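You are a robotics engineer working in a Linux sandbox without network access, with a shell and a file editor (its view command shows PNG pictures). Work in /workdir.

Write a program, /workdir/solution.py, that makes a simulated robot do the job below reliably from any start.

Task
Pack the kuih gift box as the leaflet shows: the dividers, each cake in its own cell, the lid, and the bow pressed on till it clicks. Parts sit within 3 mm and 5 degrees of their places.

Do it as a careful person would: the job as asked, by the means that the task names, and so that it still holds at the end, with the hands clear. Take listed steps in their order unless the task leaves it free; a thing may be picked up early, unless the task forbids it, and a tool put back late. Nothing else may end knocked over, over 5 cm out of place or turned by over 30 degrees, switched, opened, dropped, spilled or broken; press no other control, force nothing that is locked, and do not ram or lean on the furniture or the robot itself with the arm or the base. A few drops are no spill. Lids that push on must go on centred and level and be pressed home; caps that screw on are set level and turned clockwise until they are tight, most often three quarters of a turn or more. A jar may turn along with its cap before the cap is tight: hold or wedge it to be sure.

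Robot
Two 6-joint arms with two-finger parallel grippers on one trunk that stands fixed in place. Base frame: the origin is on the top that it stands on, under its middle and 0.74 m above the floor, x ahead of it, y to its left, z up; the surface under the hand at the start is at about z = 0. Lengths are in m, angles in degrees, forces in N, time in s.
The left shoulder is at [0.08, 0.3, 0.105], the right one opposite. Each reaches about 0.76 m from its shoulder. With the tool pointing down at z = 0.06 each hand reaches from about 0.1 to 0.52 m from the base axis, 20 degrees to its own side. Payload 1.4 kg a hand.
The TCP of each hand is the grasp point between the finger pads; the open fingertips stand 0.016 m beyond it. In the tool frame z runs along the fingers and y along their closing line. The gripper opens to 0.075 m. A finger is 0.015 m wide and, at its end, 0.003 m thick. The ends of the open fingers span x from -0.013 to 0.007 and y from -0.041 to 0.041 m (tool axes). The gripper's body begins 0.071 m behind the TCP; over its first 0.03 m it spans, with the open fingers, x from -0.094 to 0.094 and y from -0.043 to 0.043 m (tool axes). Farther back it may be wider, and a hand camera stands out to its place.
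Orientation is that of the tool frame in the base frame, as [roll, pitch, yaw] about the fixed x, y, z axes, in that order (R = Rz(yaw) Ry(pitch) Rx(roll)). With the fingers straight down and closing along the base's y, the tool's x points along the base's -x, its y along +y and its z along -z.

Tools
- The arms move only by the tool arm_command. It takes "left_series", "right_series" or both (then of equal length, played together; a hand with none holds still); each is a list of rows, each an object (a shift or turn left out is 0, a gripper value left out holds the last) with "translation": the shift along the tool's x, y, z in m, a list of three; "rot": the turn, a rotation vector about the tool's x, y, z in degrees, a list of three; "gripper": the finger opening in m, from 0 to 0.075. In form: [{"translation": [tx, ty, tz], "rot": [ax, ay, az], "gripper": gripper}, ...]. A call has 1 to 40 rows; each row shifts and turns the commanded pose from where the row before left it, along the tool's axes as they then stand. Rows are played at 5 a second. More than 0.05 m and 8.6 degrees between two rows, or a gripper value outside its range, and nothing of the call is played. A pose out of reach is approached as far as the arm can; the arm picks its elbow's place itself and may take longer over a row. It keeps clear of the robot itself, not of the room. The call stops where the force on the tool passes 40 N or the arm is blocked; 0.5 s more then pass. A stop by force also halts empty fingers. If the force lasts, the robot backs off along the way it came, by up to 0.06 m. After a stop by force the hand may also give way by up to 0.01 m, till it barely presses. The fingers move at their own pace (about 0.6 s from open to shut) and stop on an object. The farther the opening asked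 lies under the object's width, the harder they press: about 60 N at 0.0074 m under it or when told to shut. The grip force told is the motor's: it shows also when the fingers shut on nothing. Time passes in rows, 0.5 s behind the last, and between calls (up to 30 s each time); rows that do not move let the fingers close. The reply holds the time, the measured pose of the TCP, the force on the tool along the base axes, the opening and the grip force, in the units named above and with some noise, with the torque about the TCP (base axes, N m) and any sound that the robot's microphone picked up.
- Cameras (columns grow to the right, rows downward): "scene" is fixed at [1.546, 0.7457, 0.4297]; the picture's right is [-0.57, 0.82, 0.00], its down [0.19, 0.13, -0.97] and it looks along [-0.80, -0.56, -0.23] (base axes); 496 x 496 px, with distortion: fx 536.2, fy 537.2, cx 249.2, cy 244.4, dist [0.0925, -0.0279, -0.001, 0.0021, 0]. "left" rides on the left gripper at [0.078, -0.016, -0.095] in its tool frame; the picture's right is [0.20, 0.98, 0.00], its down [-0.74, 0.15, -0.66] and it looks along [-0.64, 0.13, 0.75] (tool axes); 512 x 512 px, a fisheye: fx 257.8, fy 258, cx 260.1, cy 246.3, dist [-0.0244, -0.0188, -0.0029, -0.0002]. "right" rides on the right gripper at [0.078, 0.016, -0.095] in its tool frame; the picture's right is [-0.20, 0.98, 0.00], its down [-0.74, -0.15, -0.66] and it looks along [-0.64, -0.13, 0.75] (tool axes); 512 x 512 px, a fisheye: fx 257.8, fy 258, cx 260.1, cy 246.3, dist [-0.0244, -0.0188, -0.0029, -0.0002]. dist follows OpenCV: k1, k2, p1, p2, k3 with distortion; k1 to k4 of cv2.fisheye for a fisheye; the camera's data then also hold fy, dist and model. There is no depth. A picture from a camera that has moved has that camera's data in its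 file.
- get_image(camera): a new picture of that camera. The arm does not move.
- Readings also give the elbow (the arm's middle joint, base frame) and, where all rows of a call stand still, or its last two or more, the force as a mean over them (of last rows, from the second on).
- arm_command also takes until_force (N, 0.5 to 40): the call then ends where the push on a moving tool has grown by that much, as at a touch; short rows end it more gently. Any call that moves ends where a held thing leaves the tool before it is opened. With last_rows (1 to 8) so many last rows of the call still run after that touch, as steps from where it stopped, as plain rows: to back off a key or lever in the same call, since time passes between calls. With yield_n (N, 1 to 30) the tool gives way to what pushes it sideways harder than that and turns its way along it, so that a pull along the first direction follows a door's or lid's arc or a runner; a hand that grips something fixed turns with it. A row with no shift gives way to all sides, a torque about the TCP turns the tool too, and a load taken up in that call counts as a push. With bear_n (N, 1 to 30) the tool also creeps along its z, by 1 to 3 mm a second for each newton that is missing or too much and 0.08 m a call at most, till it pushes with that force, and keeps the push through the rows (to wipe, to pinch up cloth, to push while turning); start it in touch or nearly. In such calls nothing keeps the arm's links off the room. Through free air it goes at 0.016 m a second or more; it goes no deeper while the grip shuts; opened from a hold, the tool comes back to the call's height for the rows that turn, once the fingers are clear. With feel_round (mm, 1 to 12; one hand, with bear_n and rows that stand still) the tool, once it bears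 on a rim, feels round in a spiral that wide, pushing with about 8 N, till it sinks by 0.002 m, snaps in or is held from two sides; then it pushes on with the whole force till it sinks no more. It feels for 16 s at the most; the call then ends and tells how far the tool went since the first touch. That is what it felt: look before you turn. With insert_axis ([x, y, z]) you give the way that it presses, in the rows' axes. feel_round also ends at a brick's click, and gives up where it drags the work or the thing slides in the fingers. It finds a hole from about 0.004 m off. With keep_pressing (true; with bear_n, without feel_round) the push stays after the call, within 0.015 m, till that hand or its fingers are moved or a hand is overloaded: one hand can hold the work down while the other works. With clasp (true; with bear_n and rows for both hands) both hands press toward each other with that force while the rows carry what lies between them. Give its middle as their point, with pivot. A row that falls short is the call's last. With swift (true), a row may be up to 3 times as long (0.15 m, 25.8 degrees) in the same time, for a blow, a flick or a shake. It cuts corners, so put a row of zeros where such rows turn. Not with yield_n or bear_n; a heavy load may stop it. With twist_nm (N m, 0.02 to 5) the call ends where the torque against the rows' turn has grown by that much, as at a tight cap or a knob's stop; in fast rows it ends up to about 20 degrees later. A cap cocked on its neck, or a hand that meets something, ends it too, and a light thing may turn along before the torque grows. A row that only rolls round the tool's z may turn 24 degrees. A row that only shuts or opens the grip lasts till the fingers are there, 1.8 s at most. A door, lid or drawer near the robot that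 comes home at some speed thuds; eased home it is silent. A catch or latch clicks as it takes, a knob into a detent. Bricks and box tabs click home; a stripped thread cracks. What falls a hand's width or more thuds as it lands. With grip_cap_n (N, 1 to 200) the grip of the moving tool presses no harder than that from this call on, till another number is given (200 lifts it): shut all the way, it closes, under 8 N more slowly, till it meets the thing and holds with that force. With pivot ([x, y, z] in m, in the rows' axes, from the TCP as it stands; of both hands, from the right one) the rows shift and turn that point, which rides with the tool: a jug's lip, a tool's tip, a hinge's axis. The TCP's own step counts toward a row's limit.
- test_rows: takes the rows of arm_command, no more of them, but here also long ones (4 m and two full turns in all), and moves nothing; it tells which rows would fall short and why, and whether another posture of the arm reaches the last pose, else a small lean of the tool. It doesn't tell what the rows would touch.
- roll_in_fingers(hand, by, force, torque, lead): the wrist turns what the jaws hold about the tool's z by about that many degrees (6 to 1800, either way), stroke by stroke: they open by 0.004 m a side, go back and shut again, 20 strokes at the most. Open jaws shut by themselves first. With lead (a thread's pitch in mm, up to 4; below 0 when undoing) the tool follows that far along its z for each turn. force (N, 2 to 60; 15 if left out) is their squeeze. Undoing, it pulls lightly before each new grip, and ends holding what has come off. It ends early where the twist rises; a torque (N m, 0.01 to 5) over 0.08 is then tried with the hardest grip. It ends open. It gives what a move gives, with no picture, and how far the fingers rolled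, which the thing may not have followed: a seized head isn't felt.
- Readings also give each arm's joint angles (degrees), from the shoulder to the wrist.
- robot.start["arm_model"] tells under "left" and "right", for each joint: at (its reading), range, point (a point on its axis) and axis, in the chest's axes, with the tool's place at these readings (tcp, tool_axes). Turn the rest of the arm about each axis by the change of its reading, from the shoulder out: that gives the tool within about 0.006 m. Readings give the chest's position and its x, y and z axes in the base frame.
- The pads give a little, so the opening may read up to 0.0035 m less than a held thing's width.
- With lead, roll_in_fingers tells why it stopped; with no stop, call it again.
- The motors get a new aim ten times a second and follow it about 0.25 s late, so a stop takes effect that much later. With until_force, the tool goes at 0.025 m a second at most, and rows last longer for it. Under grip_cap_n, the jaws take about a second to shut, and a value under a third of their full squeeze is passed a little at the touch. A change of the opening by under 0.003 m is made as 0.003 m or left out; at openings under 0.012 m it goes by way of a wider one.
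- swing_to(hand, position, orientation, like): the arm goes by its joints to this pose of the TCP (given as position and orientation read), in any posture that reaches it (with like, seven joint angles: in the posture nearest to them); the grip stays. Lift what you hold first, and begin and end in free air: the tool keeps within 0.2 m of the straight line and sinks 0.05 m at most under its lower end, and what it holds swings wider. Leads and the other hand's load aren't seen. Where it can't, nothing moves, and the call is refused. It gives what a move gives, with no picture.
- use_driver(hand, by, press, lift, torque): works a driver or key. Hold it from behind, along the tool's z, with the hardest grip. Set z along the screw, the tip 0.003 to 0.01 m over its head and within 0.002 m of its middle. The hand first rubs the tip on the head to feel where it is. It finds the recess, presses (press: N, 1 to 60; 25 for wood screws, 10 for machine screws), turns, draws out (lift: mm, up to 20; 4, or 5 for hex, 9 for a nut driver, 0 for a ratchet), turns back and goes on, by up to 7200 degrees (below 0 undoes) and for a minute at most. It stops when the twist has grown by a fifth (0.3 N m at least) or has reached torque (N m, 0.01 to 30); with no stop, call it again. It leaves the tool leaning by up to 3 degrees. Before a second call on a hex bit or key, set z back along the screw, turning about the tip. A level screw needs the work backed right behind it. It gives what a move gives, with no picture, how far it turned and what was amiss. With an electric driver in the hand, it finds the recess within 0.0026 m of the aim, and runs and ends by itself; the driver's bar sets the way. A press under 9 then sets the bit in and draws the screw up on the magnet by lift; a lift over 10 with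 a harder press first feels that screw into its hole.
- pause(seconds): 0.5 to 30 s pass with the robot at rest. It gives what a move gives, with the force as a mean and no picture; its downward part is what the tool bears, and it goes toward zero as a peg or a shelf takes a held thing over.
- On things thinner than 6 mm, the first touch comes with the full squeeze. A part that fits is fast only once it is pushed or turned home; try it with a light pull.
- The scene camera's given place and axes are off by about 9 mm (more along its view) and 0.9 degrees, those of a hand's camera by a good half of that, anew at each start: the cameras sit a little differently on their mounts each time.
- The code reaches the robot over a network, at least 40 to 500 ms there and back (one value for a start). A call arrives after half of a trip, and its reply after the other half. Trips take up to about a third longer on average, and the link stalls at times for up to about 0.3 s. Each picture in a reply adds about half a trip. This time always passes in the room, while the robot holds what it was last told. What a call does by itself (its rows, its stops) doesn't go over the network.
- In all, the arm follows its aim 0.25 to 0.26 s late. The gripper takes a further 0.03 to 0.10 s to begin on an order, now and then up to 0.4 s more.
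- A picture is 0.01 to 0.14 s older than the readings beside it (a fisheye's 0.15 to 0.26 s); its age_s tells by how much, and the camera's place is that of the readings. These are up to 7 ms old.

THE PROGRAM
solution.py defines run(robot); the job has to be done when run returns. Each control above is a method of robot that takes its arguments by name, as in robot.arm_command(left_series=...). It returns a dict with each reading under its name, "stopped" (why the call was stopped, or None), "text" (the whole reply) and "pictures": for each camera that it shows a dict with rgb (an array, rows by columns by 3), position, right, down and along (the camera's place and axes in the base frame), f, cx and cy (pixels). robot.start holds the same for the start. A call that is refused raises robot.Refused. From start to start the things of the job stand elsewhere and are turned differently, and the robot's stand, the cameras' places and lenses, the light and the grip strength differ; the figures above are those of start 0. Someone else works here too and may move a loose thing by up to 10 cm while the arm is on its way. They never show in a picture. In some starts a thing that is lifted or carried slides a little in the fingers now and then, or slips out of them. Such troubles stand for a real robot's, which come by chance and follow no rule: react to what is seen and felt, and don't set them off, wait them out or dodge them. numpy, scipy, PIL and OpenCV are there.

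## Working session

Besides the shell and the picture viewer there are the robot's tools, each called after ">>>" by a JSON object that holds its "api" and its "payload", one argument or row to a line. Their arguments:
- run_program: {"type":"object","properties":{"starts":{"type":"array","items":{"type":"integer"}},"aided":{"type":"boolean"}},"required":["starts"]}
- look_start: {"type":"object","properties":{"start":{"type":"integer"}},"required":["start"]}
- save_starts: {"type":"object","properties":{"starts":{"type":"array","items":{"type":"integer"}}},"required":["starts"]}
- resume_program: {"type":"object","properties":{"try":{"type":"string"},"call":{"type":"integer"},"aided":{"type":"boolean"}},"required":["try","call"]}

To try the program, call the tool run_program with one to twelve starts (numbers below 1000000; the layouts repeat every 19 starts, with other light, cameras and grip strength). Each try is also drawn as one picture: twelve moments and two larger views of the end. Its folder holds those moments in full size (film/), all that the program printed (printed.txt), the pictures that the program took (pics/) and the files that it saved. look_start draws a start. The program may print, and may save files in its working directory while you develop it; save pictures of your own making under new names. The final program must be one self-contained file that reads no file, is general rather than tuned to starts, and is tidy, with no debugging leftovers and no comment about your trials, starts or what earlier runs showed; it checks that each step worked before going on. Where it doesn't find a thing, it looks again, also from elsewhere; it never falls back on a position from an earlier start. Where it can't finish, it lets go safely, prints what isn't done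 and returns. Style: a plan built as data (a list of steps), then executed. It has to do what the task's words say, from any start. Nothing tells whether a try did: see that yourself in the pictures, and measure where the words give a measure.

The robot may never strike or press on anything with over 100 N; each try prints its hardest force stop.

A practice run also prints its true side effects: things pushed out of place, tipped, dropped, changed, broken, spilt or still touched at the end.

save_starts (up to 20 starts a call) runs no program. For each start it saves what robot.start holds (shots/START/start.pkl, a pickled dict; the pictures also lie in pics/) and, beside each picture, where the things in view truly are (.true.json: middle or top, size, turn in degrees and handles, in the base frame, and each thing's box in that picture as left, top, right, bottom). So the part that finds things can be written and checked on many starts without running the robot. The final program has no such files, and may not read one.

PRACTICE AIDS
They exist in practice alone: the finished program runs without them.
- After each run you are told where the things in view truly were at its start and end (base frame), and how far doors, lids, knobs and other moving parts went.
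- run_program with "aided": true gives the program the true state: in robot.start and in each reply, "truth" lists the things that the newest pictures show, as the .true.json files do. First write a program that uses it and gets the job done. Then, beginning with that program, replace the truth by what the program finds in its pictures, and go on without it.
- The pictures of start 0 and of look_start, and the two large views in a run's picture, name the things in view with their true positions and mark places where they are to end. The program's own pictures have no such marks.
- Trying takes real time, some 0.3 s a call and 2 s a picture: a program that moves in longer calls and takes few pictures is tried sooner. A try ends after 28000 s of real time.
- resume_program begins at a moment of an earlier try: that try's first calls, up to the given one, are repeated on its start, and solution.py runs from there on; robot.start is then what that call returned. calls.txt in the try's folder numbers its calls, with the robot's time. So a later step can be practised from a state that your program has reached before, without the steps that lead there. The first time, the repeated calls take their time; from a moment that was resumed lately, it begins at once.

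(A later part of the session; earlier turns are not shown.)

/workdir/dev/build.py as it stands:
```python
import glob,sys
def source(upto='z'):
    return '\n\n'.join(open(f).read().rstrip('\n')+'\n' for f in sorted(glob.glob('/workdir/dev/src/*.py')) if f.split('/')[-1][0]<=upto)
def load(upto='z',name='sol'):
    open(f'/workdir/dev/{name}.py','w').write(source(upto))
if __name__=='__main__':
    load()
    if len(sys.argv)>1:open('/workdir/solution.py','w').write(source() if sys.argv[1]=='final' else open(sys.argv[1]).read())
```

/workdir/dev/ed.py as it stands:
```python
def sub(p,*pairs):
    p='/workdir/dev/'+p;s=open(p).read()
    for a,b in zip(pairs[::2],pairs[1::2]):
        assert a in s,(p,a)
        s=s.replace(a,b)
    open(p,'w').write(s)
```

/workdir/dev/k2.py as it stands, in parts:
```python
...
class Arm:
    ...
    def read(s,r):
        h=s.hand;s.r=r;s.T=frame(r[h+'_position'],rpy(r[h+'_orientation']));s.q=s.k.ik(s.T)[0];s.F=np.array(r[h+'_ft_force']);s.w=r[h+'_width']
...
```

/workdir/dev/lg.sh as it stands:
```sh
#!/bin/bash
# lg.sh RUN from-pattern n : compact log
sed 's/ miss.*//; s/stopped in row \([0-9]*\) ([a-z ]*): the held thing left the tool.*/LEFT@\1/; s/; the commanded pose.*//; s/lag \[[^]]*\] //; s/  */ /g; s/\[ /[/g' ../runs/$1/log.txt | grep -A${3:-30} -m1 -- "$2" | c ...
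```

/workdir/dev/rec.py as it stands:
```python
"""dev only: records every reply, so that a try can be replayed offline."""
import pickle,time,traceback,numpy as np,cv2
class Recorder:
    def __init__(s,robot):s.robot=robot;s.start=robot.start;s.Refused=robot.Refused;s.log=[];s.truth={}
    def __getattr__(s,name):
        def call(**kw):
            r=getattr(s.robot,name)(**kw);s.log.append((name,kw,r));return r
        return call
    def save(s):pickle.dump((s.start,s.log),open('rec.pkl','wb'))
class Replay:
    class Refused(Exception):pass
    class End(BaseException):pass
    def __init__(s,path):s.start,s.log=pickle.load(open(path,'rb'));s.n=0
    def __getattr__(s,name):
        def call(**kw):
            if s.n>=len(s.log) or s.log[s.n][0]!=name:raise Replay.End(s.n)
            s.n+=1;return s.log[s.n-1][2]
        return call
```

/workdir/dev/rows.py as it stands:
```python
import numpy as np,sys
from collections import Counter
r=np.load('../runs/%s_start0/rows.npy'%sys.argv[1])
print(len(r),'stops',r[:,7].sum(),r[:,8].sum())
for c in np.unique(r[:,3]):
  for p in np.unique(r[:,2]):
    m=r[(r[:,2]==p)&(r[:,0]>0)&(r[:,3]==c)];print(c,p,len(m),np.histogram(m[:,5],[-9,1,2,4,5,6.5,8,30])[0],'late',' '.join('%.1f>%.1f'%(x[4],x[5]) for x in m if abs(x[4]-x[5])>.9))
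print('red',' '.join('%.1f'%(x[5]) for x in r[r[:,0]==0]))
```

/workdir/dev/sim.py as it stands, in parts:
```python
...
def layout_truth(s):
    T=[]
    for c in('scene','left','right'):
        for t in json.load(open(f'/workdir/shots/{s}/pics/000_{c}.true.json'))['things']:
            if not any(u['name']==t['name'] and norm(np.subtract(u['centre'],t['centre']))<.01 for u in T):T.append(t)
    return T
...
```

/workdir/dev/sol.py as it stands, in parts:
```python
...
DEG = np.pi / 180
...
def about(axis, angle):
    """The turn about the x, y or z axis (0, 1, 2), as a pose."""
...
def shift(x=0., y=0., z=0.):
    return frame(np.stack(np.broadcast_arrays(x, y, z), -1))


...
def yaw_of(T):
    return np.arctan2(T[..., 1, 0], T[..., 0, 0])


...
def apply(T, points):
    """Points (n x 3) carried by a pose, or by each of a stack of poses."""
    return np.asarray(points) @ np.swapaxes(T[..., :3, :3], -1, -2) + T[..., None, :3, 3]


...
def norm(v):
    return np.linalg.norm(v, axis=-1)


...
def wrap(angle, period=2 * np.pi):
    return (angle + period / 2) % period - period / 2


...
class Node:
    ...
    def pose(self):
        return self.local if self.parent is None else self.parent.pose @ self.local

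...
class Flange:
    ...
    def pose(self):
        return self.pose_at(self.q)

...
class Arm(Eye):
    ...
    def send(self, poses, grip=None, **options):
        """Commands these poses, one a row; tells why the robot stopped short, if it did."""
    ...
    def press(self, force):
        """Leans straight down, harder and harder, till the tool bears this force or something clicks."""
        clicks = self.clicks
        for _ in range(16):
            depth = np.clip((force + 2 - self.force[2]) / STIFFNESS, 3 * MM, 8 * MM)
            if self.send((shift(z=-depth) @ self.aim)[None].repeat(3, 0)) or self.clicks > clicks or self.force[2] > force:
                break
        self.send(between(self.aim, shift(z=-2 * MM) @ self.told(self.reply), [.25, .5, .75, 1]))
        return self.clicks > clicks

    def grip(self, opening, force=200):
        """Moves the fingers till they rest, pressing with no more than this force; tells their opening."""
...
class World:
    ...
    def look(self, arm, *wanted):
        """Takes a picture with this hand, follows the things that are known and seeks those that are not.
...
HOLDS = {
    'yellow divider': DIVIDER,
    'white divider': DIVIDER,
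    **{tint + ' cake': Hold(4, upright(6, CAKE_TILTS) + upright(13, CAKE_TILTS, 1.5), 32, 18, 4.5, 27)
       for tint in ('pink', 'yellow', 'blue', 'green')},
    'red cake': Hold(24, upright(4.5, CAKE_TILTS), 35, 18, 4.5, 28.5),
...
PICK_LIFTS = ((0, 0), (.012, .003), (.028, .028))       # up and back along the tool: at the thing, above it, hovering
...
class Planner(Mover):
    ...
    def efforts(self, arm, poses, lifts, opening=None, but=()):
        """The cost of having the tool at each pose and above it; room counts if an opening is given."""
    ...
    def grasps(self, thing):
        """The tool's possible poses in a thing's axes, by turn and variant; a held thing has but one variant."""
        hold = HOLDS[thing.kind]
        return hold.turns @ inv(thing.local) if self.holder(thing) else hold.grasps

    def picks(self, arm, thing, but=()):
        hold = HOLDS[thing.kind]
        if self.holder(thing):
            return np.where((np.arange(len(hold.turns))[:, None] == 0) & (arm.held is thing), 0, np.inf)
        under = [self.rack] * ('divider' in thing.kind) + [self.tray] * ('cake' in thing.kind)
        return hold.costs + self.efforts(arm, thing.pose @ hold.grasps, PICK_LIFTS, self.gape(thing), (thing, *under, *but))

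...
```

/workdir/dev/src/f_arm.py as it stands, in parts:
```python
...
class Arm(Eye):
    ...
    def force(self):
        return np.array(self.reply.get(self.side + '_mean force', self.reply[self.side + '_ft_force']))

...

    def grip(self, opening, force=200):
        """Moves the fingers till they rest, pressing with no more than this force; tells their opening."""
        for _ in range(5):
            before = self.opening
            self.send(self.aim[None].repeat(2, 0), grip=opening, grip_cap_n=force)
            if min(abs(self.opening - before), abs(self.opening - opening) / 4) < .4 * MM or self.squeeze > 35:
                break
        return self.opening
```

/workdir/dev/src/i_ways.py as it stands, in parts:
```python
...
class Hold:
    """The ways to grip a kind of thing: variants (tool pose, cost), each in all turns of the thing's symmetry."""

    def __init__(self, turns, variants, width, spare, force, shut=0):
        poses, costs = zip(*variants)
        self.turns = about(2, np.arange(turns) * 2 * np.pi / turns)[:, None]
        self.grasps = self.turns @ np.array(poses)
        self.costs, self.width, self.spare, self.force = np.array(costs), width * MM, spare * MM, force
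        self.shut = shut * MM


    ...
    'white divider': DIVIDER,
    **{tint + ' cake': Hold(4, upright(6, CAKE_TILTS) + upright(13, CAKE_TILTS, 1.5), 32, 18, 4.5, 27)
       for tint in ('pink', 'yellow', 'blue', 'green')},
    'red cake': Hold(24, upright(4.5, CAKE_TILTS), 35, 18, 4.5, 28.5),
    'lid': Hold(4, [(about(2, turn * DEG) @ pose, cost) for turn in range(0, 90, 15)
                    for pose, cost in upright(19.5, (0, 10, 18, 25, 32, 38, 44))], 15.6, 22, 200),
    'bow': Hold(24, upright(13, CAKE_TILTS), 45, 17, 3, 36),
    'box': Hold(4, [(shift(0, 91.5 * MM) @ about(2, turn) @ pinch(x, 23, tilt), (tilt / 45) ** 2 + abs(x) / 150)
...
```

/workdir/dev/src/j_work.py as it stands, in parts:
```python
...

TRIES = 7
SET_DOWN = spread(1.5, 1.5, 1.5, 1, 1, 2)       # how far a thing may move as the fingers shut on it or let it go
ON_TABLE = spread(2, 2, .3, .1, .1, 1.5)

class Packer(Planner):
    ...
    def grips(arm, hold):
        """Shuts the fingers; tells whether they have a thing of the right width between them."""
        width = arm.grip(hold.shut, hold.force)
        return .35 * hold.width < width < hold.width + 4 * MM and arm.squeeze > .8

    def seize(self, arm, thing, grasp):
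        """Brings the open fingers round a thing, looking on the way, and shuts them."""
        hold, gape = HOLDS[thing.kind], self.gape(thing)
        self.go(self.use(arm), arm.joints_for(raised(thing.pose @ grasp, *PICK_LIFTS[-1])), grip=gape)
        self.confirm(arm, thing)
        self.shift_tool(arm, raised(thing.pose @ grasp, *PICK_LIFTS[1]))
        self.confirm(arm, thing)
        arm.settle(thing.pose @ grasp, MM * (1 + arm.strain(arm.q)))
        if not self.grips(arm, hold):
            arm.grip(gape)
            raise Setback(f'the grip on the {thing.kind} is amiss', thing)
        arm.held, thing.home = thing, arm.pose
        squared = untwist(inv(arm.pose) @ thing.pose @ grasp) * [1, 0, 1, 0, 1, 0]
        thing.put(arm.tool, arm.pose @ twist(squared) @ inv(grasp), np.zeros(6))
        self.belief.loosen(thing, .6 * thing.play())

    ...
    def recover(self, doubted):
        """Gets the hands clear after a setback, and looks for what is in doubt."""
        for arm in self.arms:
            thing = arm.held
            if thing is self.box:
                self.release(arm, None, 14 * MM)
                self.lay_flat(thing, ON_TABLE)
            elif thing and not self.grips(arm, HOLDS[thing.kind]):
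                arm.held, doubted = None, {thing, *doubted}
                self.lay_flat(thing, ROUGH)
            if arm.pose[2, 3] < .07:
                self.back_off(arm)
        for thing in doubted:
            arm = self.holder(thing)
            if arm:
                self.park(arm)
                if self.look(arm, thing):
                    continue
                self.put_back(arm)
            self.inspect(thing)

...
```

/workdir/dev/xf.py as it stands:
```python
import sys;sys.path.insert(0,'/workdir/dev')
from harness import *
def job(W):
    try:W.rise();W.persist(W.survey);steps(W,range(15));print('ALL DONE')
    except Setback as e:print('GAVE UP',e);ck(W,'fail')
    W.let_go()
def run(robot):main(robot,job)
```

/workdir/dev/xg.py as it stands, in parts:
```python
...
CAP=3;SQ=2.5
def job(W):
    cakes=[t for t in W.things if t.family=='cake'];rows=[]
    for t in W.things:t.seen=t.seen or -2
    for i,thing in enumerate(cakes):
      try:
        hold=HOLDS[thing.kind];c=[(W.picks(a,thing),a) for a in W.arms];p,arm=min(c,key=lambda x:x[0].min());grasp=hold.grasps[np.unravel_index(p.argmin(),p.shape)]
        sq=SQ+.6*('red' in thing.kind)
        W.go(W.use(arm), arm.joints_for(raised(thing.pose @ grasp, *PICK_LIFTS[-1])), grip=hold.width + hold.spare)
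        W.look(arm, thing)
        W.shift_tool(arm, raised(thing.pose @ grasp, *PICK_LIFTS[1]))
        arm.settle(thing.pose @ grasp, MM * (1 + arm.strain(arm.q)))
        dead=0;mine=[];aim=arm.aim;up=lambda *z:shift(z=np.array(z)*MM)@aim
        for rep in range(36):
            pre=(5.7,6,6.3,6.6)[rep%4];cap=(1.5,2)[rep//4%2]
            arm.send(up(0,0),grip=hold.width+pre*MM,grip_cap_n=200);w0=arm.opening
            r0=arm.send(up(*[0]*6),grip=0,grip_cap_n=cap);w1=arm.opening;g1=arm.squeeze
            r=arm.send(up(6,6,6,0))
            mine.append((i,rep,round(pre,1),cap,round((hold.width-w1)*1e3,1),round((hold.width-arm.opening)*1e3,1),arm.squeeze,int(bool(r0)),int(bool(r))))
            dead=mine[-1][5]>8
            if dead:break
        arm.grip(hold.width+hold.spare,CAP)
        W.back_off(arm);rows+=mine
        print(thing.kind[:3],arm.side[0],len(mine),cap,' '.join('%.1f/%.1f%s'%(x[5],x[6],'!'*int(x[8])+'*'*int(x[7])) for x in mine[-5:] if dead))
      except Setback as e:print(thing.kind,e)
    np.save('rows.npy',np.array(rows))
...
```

```bash
cd /workdir/dev; python3 - <<'E'
s=open('xg.py').read()
a=s.index('        for rep in range(36):');b=s.index('        arm.grip(hold.width+hold.spare,CAP)')
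s=s[:a]+'''        aim0=aim
        for rep in range(32):
            pre=(6.1,6.4)[rep%2];cap=2;sg=(-1)**(rep//2)
            arm.send(arm.aim[None],grip=hold.width+12*MM,grip_cap_n=200)
            aim=about(2,0)@aim0@shift(0,sg*1.5*MM)@about(2,(-1)**(rep//4)*1.5*DEG)
            arm.send(up(0,0),grip=hold.width+pre*MM);w0=arm.opening
            r0=arm.send(up(*[0]*5),grip=hold.width-7*MM,grip_cap_n=cap);w1=arm.opening;g1=arm.squeeze
            r=arm.send(up(6,6,0))
            mine.append((i,rep,round(pre,1),cap,round((hold.width-w1)*1e3,1),round((hold.width-arm.opening)*1e3,1),arm.squeeze,int(bool(r0)),int(bool(r))))
            dead=mine[-1][5]>8 or arm.squeeze<.3
            if dead:break
'''+s[b:]
open('xg.py','w').write(s)
E
python3 build.py xg.py
```

```text
(no output)
```

>>> {"api": "resume_program", "payload": {
  "try": "028_start0",
  "call": 22
}}

```text
start 0: the program ran to its end; ended at 1577 s after 1126 calls; force stops 0; side effects: kuih piece4 broken; picture: runs/050_start0/film.png
truly, at the start (base frame, m): gift box middle [0.498, -0.01, 0.019], turned 57.0 degrees; yellow divider middle [0.761, 0.117, 0.017], turned 171.0 degrees; yellow divider middle [0.756, 0.085, 0.017], turned 171.0 degrees; white divider middle [0.751, 0.054, 0.017], turned 171.0 degrees; white divider middle [0.747, 0.022, 0.017], turned 171.0 degrees; yellow tapioca cake middle [0.202, 0.043, 0.018], turned 179.0 degrees; pink layer cake middle [0.263, 0.113, 0.018], turned -174.0 degrees; blue rice cake middle [0.136, 0.038, 0.018], turned -178.0 degrees; green rice cake middle [0.268, 0.048, 0.018], turned -171.0 degrees; red bean cake middle [0.131, 0.104, 0.017], turned -175.0 degrees; green rice cake middle [0.272, -0.018, 0.018], turned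 -179.0 degrees; blue rice cake middle [0.141, -0.028, 0.018], turned -172.0 degrees; pink layer cake middle [0.197, 0.109, 0.018], turned -176.0 degrees; yellow tapioca cake middle [0.207, -0.023, 0.018], turned -180.0 degrees; clear lid middle [0.78, -0.131, 0.016], turned -177.0 degrees; ribbon bow middle [0.137, -0.168, 0.018], turned -165.0 degrees
truly, at the end (base frame, m): gift box middle [0.498, -0.01, 0.019], turned 57.0 degrees; yellow divider middle [0.761, 0.117, 0.017], turned 171.0 degrees; yellow divider middle [0.756, 0.085, 0.017], turned 171.0 degrees; white divider middle [0.751, 0.054, 0.017], turned 171.0 degrees; white divider middle [0.747, 0.022, 0.017], turned 171.0 degrees; yellow tapioca cake middle [0.201, 0.028, 0.018], turned -179.0 degrees; pink layer cake middle [0.264, 0.09, 0.018], turned -172.0 degrees; blue rice cake middle [0.14, 0.041, 0.018], turned -177.0 degrees; green rice cake middle [0.27, 0.031, 0.018], turned -169.0 degrees; red bean cake middle [0.136, 0.102, 0.017], turned -178.0 degrees; green rice cake middle [0.271, -0.004, 0.018], turned -175.0 degrees; blue rice cake middle [0.142, -0.037, 0.018], turned -171.0 degrees; pink layer cake middle [0.199, 0.087, 0.018], turned -174.0 degrees; yellow tapioca cake middle [0.206, -0.006, 0.018], turned -180.0 degrees; clear lid middle [0.78, -0.131, 0.016], turned -177.0 degrees; ribbon bow middle [0.137, -0.168, 0.018], turned -165.0 degrees
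red l 10 2 5.2/2.7 6.2/3.5 7.5/5.5* 7.5/5.4* 6.5/0.0*
pin l 32 2 
yel r 32 2 
blu l 32 2 
gre r 32 2 
pin l 32 2 
yel l 32 2 
blu l 32 2 
gre l 32 2 
real 1371s cpu 11s looks 18 calls 1148
```

```bash
cd /workdir/dev; python3 rows.py 050
```

```text
266 stops 23.0 1.0
2.0 6.1 128 [ 1  2 80 14 21  9  1] late 2.2>6.1 2.6>3.8 1.0>4.8
2.0 6.4 128 [ 9  1 82  7 15 14  0] late 2.6>6.4 3.8>7.4
red 7.2 7.2 7.5 7.2 6.5 5.2 6.2 7.5 7.5 6.5
```

```bash
cd /workdir/dev; python3 -c "
import numpy as np
r=np.load('../runs/050_start0/rows.npy');r=r[r[:,0]>0]
print('star',np.sort(r[r[:,7]+r[:,8]>0][:,5]));print('nostar',np.sort(r[r[:,7]+r[:,8]==0][:,5])[-12:]);print('lowF',np.sort(r[:,6])[:20])
print(r[r[:,5]>7.3][:,4:])"
python3 - <<'E'
s=open('xg.py').read()
s=s.replace("    for i,thing in enumerate(cakes):","    for i,thing in [(0,cakes[0]),*enumerate(cakes),(0,cakes[0]),(0,cakes[0])]:")
s=s.replace("grasp=hold.grasps[np.unravel_index(p.argmin(),p.shape)]","p=p+W.dice.random(p.shape)*.6;grasp=hold.grasps[np.unravel_index(p.argmin(),p.shape)];hold.width=(32 if i else 33.7)*MM")
s=s.replace("range(32)","range(24)").replace("(6.1,6.4)[rep%2]","(6.0,6.3)[rep%2]").replace("hold.width-7*MM","hold.width-7.7*MM").replace("[1]))\n        arm.settle","[1]));W.look(arm,thing)\n        arm.settle")
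open('xg.py','w').write(s)
E
python3 build.py xg.py
```

```text
star [7.  7.  7.  7.  7.  7.  7.  7.  7.  7.  7.  7.4 7.4 7.4 7.7 7.7 8. ]
nostar [6.4 6.4 6.4 6.4 6.4 6.7 6.7 6.7 6.7 6.7 6.7 6.7]
lowF [0.5 0.8 0.9 1.  1.  1.1 1.1 1.2 1.2 1.2 1.2 1.2 1.2 1.3 1.3 1.3 1.3 1.3
 1.4 1.4]
[[7.4 7.4 5.8 1.  0. ]
 [7.7 7.7 5.7 1.  0. ]
 [8.  8.  7.1 1.  0. ]
 [3.8 7.4 5.9 0.  1. ]
 [7.7 7.7 6.9 1.  0. ]
 [7.7 7.4 5.9 1.  0. ]]
```

>>> {"api": "resume_program", "payload": {
  "try": "028_start0",
  "call": 22
}}

```text
start 0: the program ran to its end; ended at 1609 s after 1147 calls; force stops 0; side effects: none; picture: runs/051_start0/film.png
truly, at the start (base frame, m): gift box middle [0.498, -0.01, 0.019], turned 57.0 degrees; yellow divider middle [0.761, 0.117, 0.017], turned 171.0 degrees; yellow divider middle [0.756, 0.085, 0.017], turned 171.0 degrees; white divider middle [0.751, 0.054, 0.017], turned 171.0 degrees; white divider middle [0.747, 0.022, 0.017], turned 171.0 degrees; yellow tapioca cake middle [0.202, 0.043, 0.018], turned 179.0 degrees; pink layer cake middle [0.263, 0.113, 0.018], turned -174.0 degrees; blue rice cake middle [0.136, 0.038, 0.018], turned -178.0 degrees; green rice cake middle [0.268, 0.048, 0.018], turned -171.0 degrees; red bean cake middle [0.131, 0.104, 0.017], turned -175.0 degrees; green rice cake middle [0.272, -0.018, 0.018], turned -179.0 degrees; blue rice cake middle [0.141, -0.028, 0.018], turned -172.0 degrees; pink layer cake middle [0.197, 0.109, 0.018], turned -176.0 degrees; yellow tapioca cake middle [0.207, -0.023, 0.018], turned -180.0 degrees; clear lid middle [0.78, -0.131, 0.016], turned -177.0 degrees; ribbon bow middle [0.137, -0.168, 0.018], turned -165.0 degrees
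truly, at the end (base frame, m): gift box middle [0.498, -0.01, 0.019], turned 57.0 degrees; yellow divider middle [0.761, 0.117, 0.017], turned 171.0 degrees; yellow divider middle [0.756, 0.085, 0.017], turned 171.0 degrees; white divider middle [0.751, 0.054, 0.017], turned 171.0 degrees; white divider middle [0.747, 0.022, 0.017], turned 171.0 degrees; yellow tapioca cake middle [0.202, 0.028, 0.018], turned -180.0 degrees; pink layer cake middle [0.265, 0.098, 0.018], turned -171.0 degrees; blue rice cake middle [0.138, 0.046, 0.018], turned -179.0 degrees; green rice cake middle [0.269, 0.039, 0.018], turned -169.0 degrees; red bean cake middle [0.133, 0.079, 0.017], turned -166.0 degrees; green rice cake middle [0.274, -0.009, 0.018], turned -178.0 degrees; blue rice cake middle [0.141, -0.037, 0.018], turned -170.0 degrees; pink layer cake middle [0.205, 0.108, 0.018], turned -174.0 degrees; yellow tapioca cake middle [0.206, -0.012, 0.018], turned -178.0 degrees; clear lid middle [0.78, -0.131, 0.016], turned -177.0 degrees; ribbon bow middle [0.137, -0.168, 0.018], turned -165.0 degrees
red l 24 2 
red cake no clear way
pin l 24 2 
yel r 24 2 
blu l 24 2 
gre r 24 2 
pin l 24 2 
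yel l 24 2 
blu r 24 2 
gre l 24 2 
red l 24 2 
red l 24 2 
real 1493s cpu 20s looks 31 calls 1169
```

```bash
cd /workdir/dev; python3 rows.py 051
```

```text
264 stops 0.0 0.0
2.0 6.0 96 [ 0  1 73  3 19  0  0] late 
2.0 6.3 96 [ 4  0 79  1 12  0  0] late 2.6>5.1 0.3>4.5
red 4.3 3.0 4.6 4.6 4.9 4.3 4.6 4.3 2.7 4.3 3.0 4.3 4.9 4.3 4.6 6.5 4.9 4.3 3.0 4.6 3.0 4.6 3.0 4.6 3.3 4.3 3.6 4.3 3.6 3.9 3.6 2.0 4.3 3.9 4.3 4.6 5.5 4.3 4.3 3.9 3.3 3.9 2.3 3.9 2.3 3.9 2.7 3.3 3.0 4.6 5.5 3.3 3.0 4.6 4.9 4.3 4.9 4.3 3.0 4.6 4.9 4.3 4.9 4.3 3.0 6.2 7.5 5.5 6.8 5.9 3.6 5.9
```

```bash
cd /workdir/dev; W=140 ./lg.sh 028_start2 "CK 14" 42; ls ../runs | tail -40 | tr '\n' ' '
```

```text
CK 14 382
WAY bow right 0.5 tilt 20 at [1. 3.8 28.5]
 383 t614 r 10 p [449.1 -89.4 82.4] F [-5.3 -3.4 -1.9] w61.9 g0.1 
look 120 right bow:89/162/3010/114 MISSED yd,bc 
 385 t616 r 7 p [455.1 -83.2 46.2] F [5.9 3.2 1.1] w61.9 g0.1 
look 121 right bow:91/188/4159/114 MISSED yd,bc 
 387 t618 r 4 p [456.2 -83.2 30.5] F [-2.1 -0.8 0.6] w61.9 g0.1 
 388 t620 r 3 p [457.1 -84.4 29. ] F [-0.6 -0.1 0.6] w61.9 g0.1 
 389 t621 r 3 p [455.2 -85.1 26.5] F [-3.4 -1.4 -0.7] w61.9 g0.1 
 390 t623 r 2 p [455.5 -84.3 26.2] F [0.3 0.3 0.7] w39.4 g3.1 
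 391 t624 r 2 p [454.9 -84.6 26.4] F [-2.6 -1.4 -0.4] w35.5 g1.9 LEFT@2
 392 t626 r 8 p [453.9 -85.3 73.4] F [0.3 0. -0.9] w35.7 g2.9 
look 122 right bow:94/158/3473/116 MISSED yd,bc inhand [6.1 -0. 26.6 -132.4 -101.6 22.3]
 394 t630 r 14 p [314.4 -265.8 118.2] F [2.7 1.1 1.3] w35.7 g2.5 
look 123 right bow:91/168/3484/113 lid:93/1362/3272/125 MISSED yd,bc inhand [6.2 -0. 26.5 -132.5 -101.7 22.1]
 396 t633 r 5 p [315.9 -265.2 91.7] F [2.3 0.4 0.9] w44.9 g7.7 
look 124 right bow:81/194/4540/113 lid:94/1510/4181/133 MISSED yd,bc inhand [6.4 -0. 26.2 -132.5 -101.7 22.1]
 398 t635 r 3 p [316.1 -266.3 88.1] F [2.6 0.5 1.7] w45.3 g6.8 
look 125 right bow:91/196/4582/113 lid:93/1520/4409/137 MISSED yd,bc inhand [6.4 0. 26.1 -132.5 -101.6 22.2]
 400 t636 r 3 p [315.6 -266.1 86.5] F [2.2 0.1 1.1] w45.3 g6.9 
 401 t638 r 7 p [314.9 -266.1 71.8] F [3.2 -1.5 2. ] w45.3 g7.0 
 402 t640 r 3 p [315.1 -265.8 70.5] F [-1.4 -0.4 4. ] w45.3 g6.6 
 403 t641 r 4 p [315.2 -265.9 70.6] F [-3. 0.3 -0.1] w45.3 g6.7 
 404 t642 r 2 p [315.3 -265.8 70.2] F [0.2 0.2 1.1] w57.3 g0.1 
 405 t645 r 8 p [315.1 -265.1 120. ] F [3. -1.2 1.2] w57.3 g0.0 
look 126 right bow:75/202/3405/116 MISSED yd,bc 
SITS bow True [0.3 0.8 1.8] 0.0 -15.2
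 407 t648 r 8 p [320.1 -263.6 123.3] F [-3.6 -0.5 -1.7] w57.3 g0.0 
 408 t652 r 2 p [319.9 -264.4 123. ] F [0. -0.1 -0.2] w0.0 g44.4 
look 127 right bow:73/184/3139/115 lid:99/1425/2981/158 MISSED yd,bc 
 410 t655 r 7 p [320. -265.2 99. ] F [1.7 0.9 0.9] w0.0 g44.9 
 411 t655 r 1 p [320.2 -265.3 95.4] F [3.1 0.3 4.6] w0.0 g44.7 
 412 t657 r 3 p [320.1 -265.6 95. ] F [3.8 0.5 9.9] w0.0 g44.6 
 413 t658 r 3 p [320.4 -265.3 93.7] F [4.5 1.4 14.6] w0.0 g44.9 heard: snap
 414 t659 r 4 p [320.3 -265.2 94.5] F [-0.1 0.1 0.9] w0.0 g45.2 
 415 t662 r 8 p [320. -265.7 144.6] F [-6. -0.2 -4.2] w0.0 g44.7 
look 128 right bow:71/184/2620/114 lid:99/1358/2703/153 MISSED yd,bc 
SITS bow True [0.2 0.6 1.5] 0.1 -15.2
 417 t665 r 11 p [249.3 -368. 319.1] F [0.6 1.6 -2.2] w0.0 g44.6 
014_start2 015_start2 016_start2 017_start2 018_start2 019_start2 020_start2 021_start2 022_start2 023_start2 024_start2 025_start2 026_start2 027_start2 028_start0 028_start1 028_start2 029_start2 030_start2 031_start0 032_start0 033_start0 034_start0 035_start0 036_start0 037_start0 038_start0 039_start0 040_start0 041_start0 042_start0 043_start0 044_start0 045_start0 046_start0 047_start0 048_start0 049_start0 050_start0 051_start0 
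```

```bash
cd /workdir/dev; cp xg.py xg_cake.py; python3 - <<'E'
s=open('xg.py').read()
s=s.replace("[(0,cakes[0]),*enumerate(cakes),(0,cakes[0]),(0,cakes[0])]","[(0,W.bow),(1,W.bow),(2,W.bow)]")
s=s.replace("hold.width=(32 if i else 33.7)*MM","pass").replace("range(24)","range(16)").replace("(6.0,6.3)[rep%2];cap=2","6+rep%4*.75;cap=(1.5,2,3)[i]").replace("hold.width-7.7*MM","hold.width-17*MM").replace("[0]*5","[0]*7")
s=s.replace("dead=mine[-1][5]>8 or arm.squeeze<.3","dead=0").replace("mine[-5:] if dead","mine")
open('xg.py','w').write(s)
E
python3 build.py xg.py
```

```text
(no output)
```

>>> {"api": "resume_program", "payload": {
  "try": "028_start0",
  "call": 22
}}

```text
start 0: the program ran to its end; ended at 357 s after 215 calls; force stops 0; side effects: none; picture: runs/052_start0/film.png
truly, at the start (base frame, m): gift box middle [0.498, -0.01, 0.019], turned 57.0 degrees; yellow divider middle [0.761, 0.117, 0.017], turned 171.0 degrees; yellow divider middle [0.756, 0.085, 0.017], turned 171.0 degrees; white divider middle [0.751, 0.054, 0.017], turned 171.0 degrees; white divider middle [0.747, 0.022, 0.017], turned 171.0 degrees; yellow tapioca cake middle [0.202, 0.043, 0.018], turned 179.0 degrees; pink layer cake middle [0.263, 0.113, 0.018], turned -174.0 degrees; blue rice cake middle [0.136, 0.038, 0.018], turned -178.0 degrees; green rice cake middle [0.268, 0.048, 0.018], turned -171.0 degrees; red bean cake middle [0.131, 0.104, 0.017], turned -175.0 degrees; green rice cake middle [0.272, -0.018, 0.018], turned -179.0 degrees; blue rice cake middle [0.141, -0.028, 0.018], turned -172.0 degrees; pink layer cake middle [0.197, 0.109, 0.018], turned -176.0 degrees; yellow tapioca cake middle [0.207, -0.023, 0.018], turned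 -180.0 degrees; clear lid middle [0.78, -0.131, 0.016], turned -177.0 degrees; ribbon bow middle [0.137, -0.168, 0.018], turned -165.0 degrees
truly, at the end (base frame, m): gift box middle [0.498, -0.01, 0.019], turned 57.0 degrees; yellow divider middle [0.761, 0.117, 0.017], turned 171.0 degrees; yellow divider middle [0.756, 0.085, 0.017], turned 171.0 degrees; white divider middle [0.751, 0.054, 0.017], turned 171.0 degrees; white divider middle [0.747, 0.022, 0.017], turned 171.0 degrees; yellow tapioca cake middle [0.202, 0.043, 0.018], turned 179.0 degrees; pink layer cake middle [0.263, 0.113, 0.018], turned -174.0 degrees; blue rice cake middle [0.136, 0.038, 0.018], turned -178.0 degrees; green rice cake middle [0.268, 0.048, 0.018], turned -171.0 degrees; red bean cake middle [0.131, 0.104, 0.017], turned -175.0 degrees; green rice cake middle [0.272, -0.018, 0.018], turned -179.0 degrees; blue rice cake middle [0.141, -0.028, 0.018], turned -172.0 degrees; pink layer cake middle [0.197, 0.109, 0.018], turned -176.0 degrees; yellow tapioca cake middle [0.207, -0.023, 0.018], turned -180.0 degrees; clear lid middle [0.78, -0.131, 0.016], turned -177.0 degrees; ribbon bow middle [0.153, -0.161, 0.018], turned -158.0 degrees
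bow r 16 1.5 5.6/1.4 7.9/2.3 8.5/2.2 6.0/0.8 6.6/1.4 7.6/2.4 6.6/2.2 6.9/1.4 8.5/1.5 3.4/1.0 0.8/1.3 1.8/1.9 6.6/1.2 7.2/1.3 1.8/1.1 1.5/1.4
bow r 16 2 13.6/23.8 10.1/2.7 10.4/3.4 5.6/1.7 10.1/2.9 2.4/3.3 6.6/3.0 7.2/3.1 8.8/2.3 6.9/2.1 8.8/2.6 5.3/1.2 6.9/1.8 11.4/3.8 6.9/0.9 6.3/1.4
bow r 16 3 10.8/3.7 10.1/3.1 9.2/3.1 12.7/5.2 12.4/4.7 12.4/4.7 10.4/3.2 11.1/3.6 10.4/2.5 10.4/3.2 9.8/2.6 11.4/3.8 11.1/3.2 12.4/4.3 9.8/2.2 8.5/1.7
real 273s cpu 5s looks 15 calls 237
```

```bash
cd /workdir/dev; cat > /tmp/p.py <<'E'
import sys;sys.path.insert(0,'/workdir/dev')
from ed import sub
s=open('src/f_arm.py').read()
s=s[:s.index("    def grip(self")]+'''    def grip(self, opening, force=200):
        """Moves the fingers till they rest, pressing with no more than this force."""
        self.send(self.aim[None].repeat(2 if force > 8 else 5, 0), grip=opening, grip_cap_n=force)
        for _ in range(4):
            before = self.opening
            if abs(before - opening) < 1.6 * MM or self.squeeze > min(force, 40) * .7:
                break
            self.send(self.aim[None].repeat(2, 0))
            if abs(self.opening - before) < .4 * MM:
                break
'''
open('src/f_arm.py','w').write(s)
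sub('src/i_ways.py','''    """The ways to grip a kind of thing: variants (tool pose, cost), each in all turns of the thing's symmetry."""

    def __init__(self, turns, variants, width, spare, force, shut=0):''','''    """The ways to grip a kind of thing: variants (tool pose, cost), each in all turns of the thing's symmetry.

    The fingers open by spare beyond its width, and never shut farther on a soft thing than it gives (mm).
    """

    def __init__(self, turns, variants, width, spare, force, give=None):''',
"        self.shut = shut * MM\n","        self.shut = (width - give) * MM if give else 0\n",
"32, 18, 4.5, 27)","32, 18.4, 2, 7.7)","35, 18, 4.5, 28.5)","33.7, 19, 2, 7.7)","45, 17, 3, 36)","45, 17, 2, 13.5)")
sub('src/j_work.py','''        """Shuts the fingers; tells whether they have a thing of the right width between them."""
        width = arm.grip(hold.shut, hold.force)
        return .35 * hold.width < width < hold.width + 4 * MM and arm.squeeze > .8
''','''        """Whether the shut fingers have a thing of the right width between them."""
        if hold.shut:
            return arm.opening < hold.width + 4 * MM and (arm.opening > hold.shut + MM or arm.squeeze > 2)
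        return .35 * hold.width < arm.opening < hold.width + 4 * MM and arm.squeeze > 5
''','''        if not self.grips(arm, hold):
            arm.grip(gape)''','''        if hold.shut:
            arm.grip(hold.width + RUN_UP)
        arm.grip(hold.shut, hold.force)
        if not self.grips(arm, hold):
            arm.grip(gape)''',
"TRIES = 7\n","TRIES = 7\nRUN_UP = 6.1 * MM       # gentle fingers shut 3 mm at a time: from this far off they come to rest 3 mm into a soft thing\n",
'''            thing = arm.held
            if thing is self.box:''','''            thing = arm.held
            if thing:
                arm.send(arm.aim[None].repeat(4, 0))
            if thing is self.box:''')
E
python3 /tmp/p.py; python3 build.py xf.py; cat build.py; grep -n "\.grip(" src/*.py
```

```text
import glob,sys
def source(upto='z'):
    return '\n\n'.join(open(f).read().rstrip('\n')+'\n' for f in sorted(glob.glob('/workdir/dev/src/*.py')) if f.split('/')[-1][0]<=upto)
def load(upto='z',name='sol'):
    open(f'/workdir/dev/{name}.py','w').write(source(upto))
if __name__=='__main__':
    load()
    if len(sys.argv)>1:open('/workdir/solution.py','w').write(source() if sys.argv[1]=='final' else open(sys.argv[1]).read())
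src/j_work.py:63:            arm.grip(hold.width + RUN_UP)
src/j_work.py:64:        arm.grip(hold.shut, hold.force)
src/j_work.py:66:            arm.grip(gape)
src/j_work.py:76:        arm.grip(HOLDS[thing.kind].width + spare)
src/j_work.py:166:        arm.grip(0, 20)
```

>>> {"api": "run_program", "payload": {
  "starts": [0,1,3,9],
  "aided": true
}}

```text
start 0: the program ran to its end; ended at 191 s after 109 calls; force stops 0; side effects: none; picture: runs/053_start0/film.png
truly, at the start (base frame, m): gift box middle [0.498, -0.01, 0.019], turned 57.0 degrees; yellow divider middle [0.761, 0.117, 0.017], turned 171.0 degrees; yellow divider middle [0.756, 0.085, 0.017], turned 171.0 degrees; white divider middle [0.751, 0.054, 0.017], turned 171.0 degrees; white divider middle [0.747, 0.022, 0.017], turned 171.0 degrees; yellow tapioca cake middle [0.202, 0.043, 0.018], turned 179.0 degrees; pink layer cake middle [0.263, 0.113, 0.018], turned -174.0 degrees; blue rice cake middle [0.136, 0.038, 0.018], turned -178.0 degrees; green rice cake middle [0.268, 0.048, 0.018], turned -171.0 degrees; red bean cake middle [0.131, 0.104, 0.017], turned -175.0 degrees; green rice cake middle [0.272, -0.018, 0.018], turned -179.0 degrees; blue rice cake middle [0.141, -0.028, 0.018], turned -172.0 degrees; pink layer cake middle [0.197, 0.109, 0.018], turned -176.0 degrees; yellow tapioca cake middle [0.207, -0.023, 0.018], turned -180.0 degrees; clear lid middle [0.78, -0.131, 0.016], turned -177.0 degrees; ribbon bow middle [0.137, -0.168, 0.018], turned -165.0 degrees
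truly, at the end (base frame, m): gift box middle [0.484, -0.03, 0.019], turned 116.0 degrees; yellow divider middle [0.496, -0.057, 0.017], turned -154.0 degrees; yellow divider middle [0.471, -0.002, 0.017], turned -154.0 degrees; white divider middle [0.752, 0.054, 0.017], turned 171.0 degrees; white divider middle [0.747, 0.023, 0.017], turned 171.0 degrees; yellow tapioca cake middle [0.202, 0.043, 0.018], turned 179.0 degrees; pink layer cake middle [0.263, 0.113, 0.018], turned -174.0 degrees; blue rice cake middle [0.136, 0.038, 0.018], turned -178.0 degrees; green rice cake middle [0.268, 0.048, 0.018], turned -171.0 degrees; red bean cake middle [0.131, 0.104, 0.017], turned -175.0 degrees; green rice cake middle [0.272, -0.018, 0.018], turned -179.0 degrees; blue rice cake middle [0.141, -0.028, 0.018], turned -172.0 degrees; pink layer cake middle [0.197, 0.109, 0.018], turned -176.0 degrees; yellow tapioca cake middle [0.207, -0.023, 0.018], turned -180.0 degrees; clear lid middle [0.78, -0.131, 0.016], turned -177.0 degrees; ribbon bow middle [0.137, -0.168, 0.018], turned -165.0 degrees
Setback: there is no way to take the white divider to its place
Setback: there is no way to take the white divider to its place
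Setback: there is no way to take the white divider to its place
Setback: there is no way to take the white divider to its place
Setback: there is no way to take the white divider to its place
Setback: there is no way to take the white divider to its place
Setback: there is no way to take the white divider to its place
GAVE UP too many setbacks
real 211s cpu 40s looks 40 calls 109

start 1: the program ran to its end; ended at 679 s after 414 calls; force stops 0; side effects: none; picture: runs/053_start1/film.png
truly, at the start (base frame, m): gift box middle [0.291, 0.213, 0.019], turned -133.0 degrees; yellow divider middle [0.416, 0.408, 0.017], turned -132.0 degrees; yellow divider middle [0.44, 0.386, 0.017], turned -132.0 degrees; white divider middle [0.464, 0.365, 0.017], turned -132.0 degrees; white divider middle [0.488, 0.344, 0.017], turned -132.0 degrees; yellow tapioca cake middle [0.199, -0.057, 0.018], turned -138.0 degrees; pink layer cake middle [0.196, 0.036, 0.018], turned -131.0 degrees; blue rice cake middle [0.154, -0.105, 0.018], turned -135.0 degrees; green rice cake middle [0.244, -0.009, 0.018], turned -128.0 degrees; red bean cake middle [0.106, -0.06, 0.017], turned -132.0 degrees; green rice cake middle [0.292, -0.054, 0.018], turned -136.0 degrees; blue rice cake middle [0.201, -0.15, 0.018], turned -129.0 degrees; pink layer cake middle [0.151, -0.012, 0.018], turned -133.0 degrees; yellow tapioca cake middle [0.247, -0.102, 0.018], turned -137.0 degrees; clear lid middle [0.626, 0.262, 0.016], turned -121.0 degrees; ribbon bow middle [0.404, 0.067, 0.018], turned -86.0 degrees
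truly, at the end (base frame, m): gift box middle [0.292, 0.213, 0.019], turned -133.0 degrees; yellow divider middle [0.271, 0.191, 0.017], turned 137.0 degrees; yellow divider middle [0.312, 0.236, 0.017], turned 137.0 degrees; white divider middle [0.27, 0.234, 0.017], turned -133.0 degrees; white divider middle [0.315, 0.193, 0.017], turned -133.0 degrees; yellow tapioca cake middle [0.206, 0.209, 0.02], turned -43.0 degrees; pink layer cake middle [0.25, 0.169, 0.02], turned -43.0 degrees; blue rice cake middle [0.296, 0.128, 0.02], turned -133.0 degrees; green rice cake middle [0.247, 0.254, 0.02], turned -133.0 degrees; red bean cake middle [0.292, 0.213, 0.019], turned -103.0 degrees; green rice cake middle [0.337, 0.173, 0.02], turned -132.0 degrees; blue rice cake middle [0.289, 0.299, 0.02], turned -43.0 degrees; pink layer cake middle [0.334, 0.258, 0.02], turned 47.0 degrees; yellow tapioca cake middle [0.377, 0.216, 0.02], turned -133.0 degrees; clear lid middle [0.292, 0.213, 0.042], turned -133.0 degrees; ribbon bow middle [0.292, 0.213, 0.061], turned -75.0 degrees
Setback: the box is not seen
Setback: the box is not seen
Setback: the box is not seen
Setback: the box is not seen
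ALL DONE
real 775s cpu 88s looks 127 calls 414

start 3: the program ran to its end; ended at 389 s after 183 calls; force stops 0; side effects: none; picture: runs/053_start3/film.png
truly, at the start (base frame, m): gift box middle [0.501, 0.19, 0.019], turned 25.0 degrees; yellow divider middle [0.781, 0.166, 0.017], turned 157.0 degrees; yellow divider middle [0.769, 0.137, 0.017], turned 157.0 degrees; white divider middle [0.756, 0.108, 0.017], turned 157.0 degrees; white divider middle [0.744, 0.078, 0.017], turned 157.0 degrees; yellow tapioca cake middle [0.206, -0.059, 0.018], turned 162.0 degrees; pink layer cake middle [0.285, -0.009, 0.018], turned 169.0 degrees; blue rice cake middle [0.142, -0.045, 0.018], turned 165.0 degrees; green rice cake middle [0.271, -0.074, 0.018], turned 172.0 degrees; red bean cake middle [0.156, 0.02, 0.017], turned 168.0 degrees; green rice cake middle [0.256, -0.138, 0.018], turned 164.0 degrees; blue rice cake middle [0.127, -0.109, 0.018], turned 171.0 degrees; pink layer cake middle [0.221, 0.005, 0.018], turned 167.0 degrees; yellow tapioca cake middle [0.192, -0.123, 0.018], turned 163.0 degrees; clear lid middle [0.763, -0.149, 0.016], turned 166.0 degrees; ribbon bow middle [0.555, -0.15, 0.018], turned 71.0 degrees
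truly, at the end (base frame, m): gift box middle [0.517, 0.199, 0.019], turned 24.0 degrees; yellow divider middle [0.784, 0.167, 0.017], turned 156.0 degrees; yellow divider middle [0.775, 0.139, 0.025], turned 156.0 degrees; white divider middle [0.758, 0.108, 0.017], turned 156.0 degrees; white divider middle [0.745, 0.079, 0.017], turned 156.0 degrees; yellow tapioca cake middle [0.206, -0.059, 0.018], turned 162.0 degrees; pink layer cake middle [0.285, -0.009, 0.018], turned 169.0 degrees; blue rice cake middle [0.142, -0.045, 0.018], turned 165.0 degrees; green rice cake middle [0.271, -0.074, 0.018], turned 172.0 degrees; red bean cake middle [0.156, 0.02, 0.017], turned 168.0 degrees; green rice cake middle [0.256, -0.138, 0.018], turned 164.0 degrees; blue rice cake middle [0.127, -0.109, 0.018], turned 171.0 degrees; pink layer cake middle [0.221, 0.005, 0.018], turned 167.0 degrees; yellow tapioca cake middle [0.192, -0.123, 0.018], turned 163.0 degrees; clear lid middle [0.763, -0.149, 0.016], turned 166.0 degrees; ribbon bow middle [0.555, -0.15, 0.018], turned 71.0 degrees
Setback: there is no way to take the yellow divider to its place
Setback: the yellow divider is not seen
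Setback: the grip on the yellow divider is amiss
Setback: the grip on the yellow divider is amiss
Setback: the yellow divider is not seen
Setback: there is no way to take the yellow divider to its place
Setback: there is no way to take the yellow divider to its place
GAVE UP too many setbacks
real 389s cpu 67s looks 69 calls 183

start 9: the program ran to its end; ended at 122 s after 72 calls; force stops 0; side effects: none; picture: runs/053_start9/film.png
truly, at the start (base frame, m): gift box middle [0.559, 0.216, 0.019], turned 70.0 degrees; yellow divider middle [0.794, 0.191, 0.017], turned -176.0 degrees; yellow divider middle [0.796, 0.16, 0.017], turned -176.0 degrees; white divider middle [0.798, 0.128, 0.017], turned -176.0 degrees; white divider middle [0.8, 0.096, 0.017], turned -176.0 degrees; yellow tapioca cake middle [0.256, 0.047, 0.018], turned 158.0 degrees; pink layer cake middle [0.338, 0.09, 0.018], turned 165.0 degrees; blue rice cake middle [0.193, 0.066, 0.018], turned 161.0 degrees; green rice cake middle [0.319, 0.027, 0.018], turned 168.0 degrees; red bean cake middle [0.212, 0.129, 0.017], turned 164.0 degrees; green rice cake middle [0.3, -0.036, 0.018], turned 160.0 degrees; blue rice cake middle [0.173, 0.003, 0.018], turned 167.0 degrees; pink layer cake middle [0.275, 0.11, 0.018], turned 163.0 degrees; yellow tapioca cake middle [0.236, -0.016, 0.018], turned 159.0 degrees; clear lid middle [0.558, -0.036, 0.016], turned -88.0 degrees; ribbon bow middle [0.369, -0.192, 0.018], turned 148.0 degrees
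truly, at the end (base frame, m): gift box middle [0.489, 0.231, 0.019], turned 69.0 degrees; yellow divider middle [0.479, 0.202, 0.017], turned 159.0 degrees; yellow divider middle [0.796, 0.159, 0.017], turned -176.0 degrees; white divider middle [0.798, 0.127, 0.017], turned -176.0 degrees; white divider middle [0.8, 0.095, 0.017], turned -176.0 degrees; yellow tapioca cake middle [0.256, 0.047, 0.018], turned 158.0 degrees; pink layer cake middle [0.338, 0.09, 0.018], turned 165.0 degrees; blue rice cake middle [0.193, 0.066, 0.018], turned 161.0 degrees; green rice cake middle [0.319, 0.027, 0.018], turned 168.0 degrees; red bean cake middle [0.212, 0.129, 0.017], turned 164.0 degrees; green rice cake middle [0.3, -0.036, 0.018], turned 160.0 degrees; blue rice cake middle [0.173, 0.003, 0.018], turned 167.0 degrees; pink layer cake middle [0.275, 0.11, 0.018], turned 163.0 degrees; yellow tapioca cake middle [0.236, -0.016, 0.018], turned 159.0 degrees; clear lid middle [0.558, -0.036, 0.016], turned -88.0 degrees; ribbon bow middle [0.369, -0.192, 0.018], turned 148.0 degrees
Setback: there is no way to take the yellow divider to its place
Setback: there is no way to take the yellow divider to its place
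Setback: there is no way to take the yellow divider to its place
Setback: there is no way to take the yellow divider to its place
Setback: there is no way to take the yellow divider to its place
Setback: there is no way to take the yellow divider to its place
Setback: there is no way to take the yellow divider to its place
GAVE UP too many setbacks
real 128s cpu 25s looks 26 calls 72
```

```bash
cd /workdir/dev; cat > why.py <<'E'
import sys
from harness import *
class R0:
    Refused=Exception;n=0
    def __init__(s,run):s.start=pickle.load(open(f'../runs/{run}/rec.pkl','rb'))[0]
def get(run,k):
    R=Replay(f'../runs/{run}/rec.pkl');return load(f'../runs/{run}/ck_{k}.pkl',R)
if __name__=='__main__':
  for run in sys.argv[1:]:
    W=get(run,'fail');print(run,'box',W.box.pose[:2,3]*1e3,yaw_of(W.box.pose)/DEG)
    for t in W.things:
        if t.family=='divider' and t not in W.packed.values():
            for a in W.arms:
                h=HOLDS[t.kind];e0=W.efforts(a,t.pose@h.grasps,PICK_LIFTS)+h.costs
                if np.isfinite(e0).any():print(' ',t.kind[:3],a.side,'near end %.3f'%min(norm(apply(t.pose,[(x,0,0)])[0,:2]-a.chain.base[:2]) for x in(-.0895,.0895)),'reach',np.isfinite(e0).sum(),'nobox',np.isfinite(W.picks(a,t,(W.box,))).sum(),'all',np.isfinite(W.picks(a,t)).sum())
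E
python3 why.py 053_start0 053_start3 053_start9; python3 - <<'E'
import sys;sys.path.insert(0,'/workdir/dev')
import pickle,json,glob,numpy as np
for s in range(19):
    T={}
    for f in glob.glob(f'/workdir/shots/{s}/**/*.true.json',recursive=True):
        d=json.load(open(f));d=d if isinstance(d,list) else d.get('things',d)
        if s==0 and not T:print(str(d[0] if isinstance(d,list) else d)[:300])
        T[1]=1
    break
E
sed -n 1,30p sim.py
```

```text
053_start0 box [486.7 -26.5] -154.18755918975174
  whi left near end 0.648 reach 9 nobox 9 all 0
  whi left near end 0.656 reach 5 nobox 0 all 0
053_start3 box [518.7 201.5] 25.112953673314745
  yel left near end 0.651 reach 14 nobox 14 all 0
  whi left near end 0.637 reach 18 nobox 18 all 13
  whi left near end 0.633 reach 20 nobox 20 all 6
053_start9 box [485.2 230.8] 159.3975242523443
  yel left near end 0.661 reach 1 nobox 1 all 1
{'name': 'gift box', 'centre': [0.498, -0.01, 0.019], 'size': [0.186, 0.186, 0.038], 'yaw': 57.0, 'tilt': 0, 'foot_top_z': [0.0, 0.038], 'box': [195, 270, 292, 313]}
"""dev: planning without pictures, things put where they truly are."""
from off import *
import sol
LEAF={}
def layout_truth(s):
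    T=[]
    for c in('scene','left','right'):
        for t in json.load(open(f'/workdir/shots/{s}/pics/000_{c}.true.json'))['things']:
            if not any(u['name']==t['name'] and norm(np.subtract(u['centre'],t['centre']))<.01 for u in T):T.append(t)
    return T
if __name__=='__main__':
    for s in range(19):print(s,len(layout_truth(s)),end='; ')
```

```bash
cd /workdir/dev; cat > lay4.py <<'E'
from sim import *
import cv2
B=[np.array([.06,.3]),np.array([.06,-.3])]
ims=[]
for s in range(19):
    T=layout_truth(s);D=[t for t in T if 'divider' in t['name']];o=[]
    for t in D:
        u=np.array([np.cos(t['yaw']*DEG),np.sin(t['yaw']*DEG)]);c=np.array(t['centre'][:2])
        d,b,sg=min((norm(c+sg*.0895*u-B[b]),b,sg) for b in(0,1) for sg in(1,-1))
        v=c+sg*.0895*u-B[b];o.append('%s%.0f/%.0f'%('lr'[b],d*1e3,wrap(np.arctan2(*u[::-1])-np.arctan2(*v[::-1]),np.pi)/DEG))
    L=[t for t in T if 'lid' in t['name']]
    print(s,*o,'lid',*['%.0f'%(1e3*min(norm(np.array(t['centre'][:2])-b) for b in B)) for t in L])
    im=np.full((330,300,3),255,np.uint8);P=lambda p:(int(150-p[1]*260),int(300-p[0]*300*260/300))
    for t in T:
        u=np.array([np.cos(t['yaw']*DEG),np.sin(t['yaw']*DEG)]);v=np.array([-u[1],u[0]]);c=np.array(t['centre'][:2]);a,b=np.array(t['size'][:2])/2
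        cv2.polylines(im,[np.array([P(c+i*a*u+j*b*v) for i,j in((1,1),(1,-1),(-1,-1),(-1,1))])],1,(0,0,0) if 'box' in t['name'] else (0,140,200) if 'lid' in t['name'] else (200,0,0),1)
    for b in B:cv2.circle(im,P(b),4,(0,0,255),-1);cv2.circle(im,P(b),int(.62*260),(200,200,255),1)
    cv2.putText(im,str(s),(5,20),0,.6,(0,0,0),2);ims.append(im[50:])
ims.append(ims[0]*0)
cv2.imwrite('v.png',np.vstack([np.hstack(ims[i:i+5]) for i in range(0,20,5)]))
E
python3 lay4.py
```

```text
0 l635/6 l640/9 l646/12 l654/15 lid 740
1 l299/40 l321/45 l344/48 l369/51 lid 567
2 r142/66 r171/70 r201/73 r233/75 lid 334
3 l646/-14 l640/-11 l633/-9 l630/-6 lid 719
4 l642/-4 l640/-2 l641/1 l642/4 lid 749
5 l609/8 l614/11 l620/14 r617/-41 lid 652
6 l567/9 l573/12 l580/15 l589/18 lid 764
7 l384/1 l385/5 l390/10 l397/15 lid 700
8 l406/3 l409/7 l415/12 l422/16 lid 519
9 l655/14 l663/17 l673/19 l684/22 lid 564
10 l638/20 l650/23 l663/26 l677/28 lid 716
11 l670/6 l675/9 l681/11 l688/14 lid 758
12 l616/9 l622/12 l629/14 l638/17 lid 673
13 l640/-11 l635/-8 l631/-6 l628/-3 lid 705
14 l547/23 l560/27 l575/29 l591/32 lid 770
15 l669/-35 l651/-33 l635/-30 l618/-28 lid 677
16 r259/-88 l276/36 l259/30 l245/24 lid 302
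17 l624/-24 l612/-21 l602/-18 l592/-15 lid 741
18 l357/24 l372/29 l388/33 l406/37 lid 691
```

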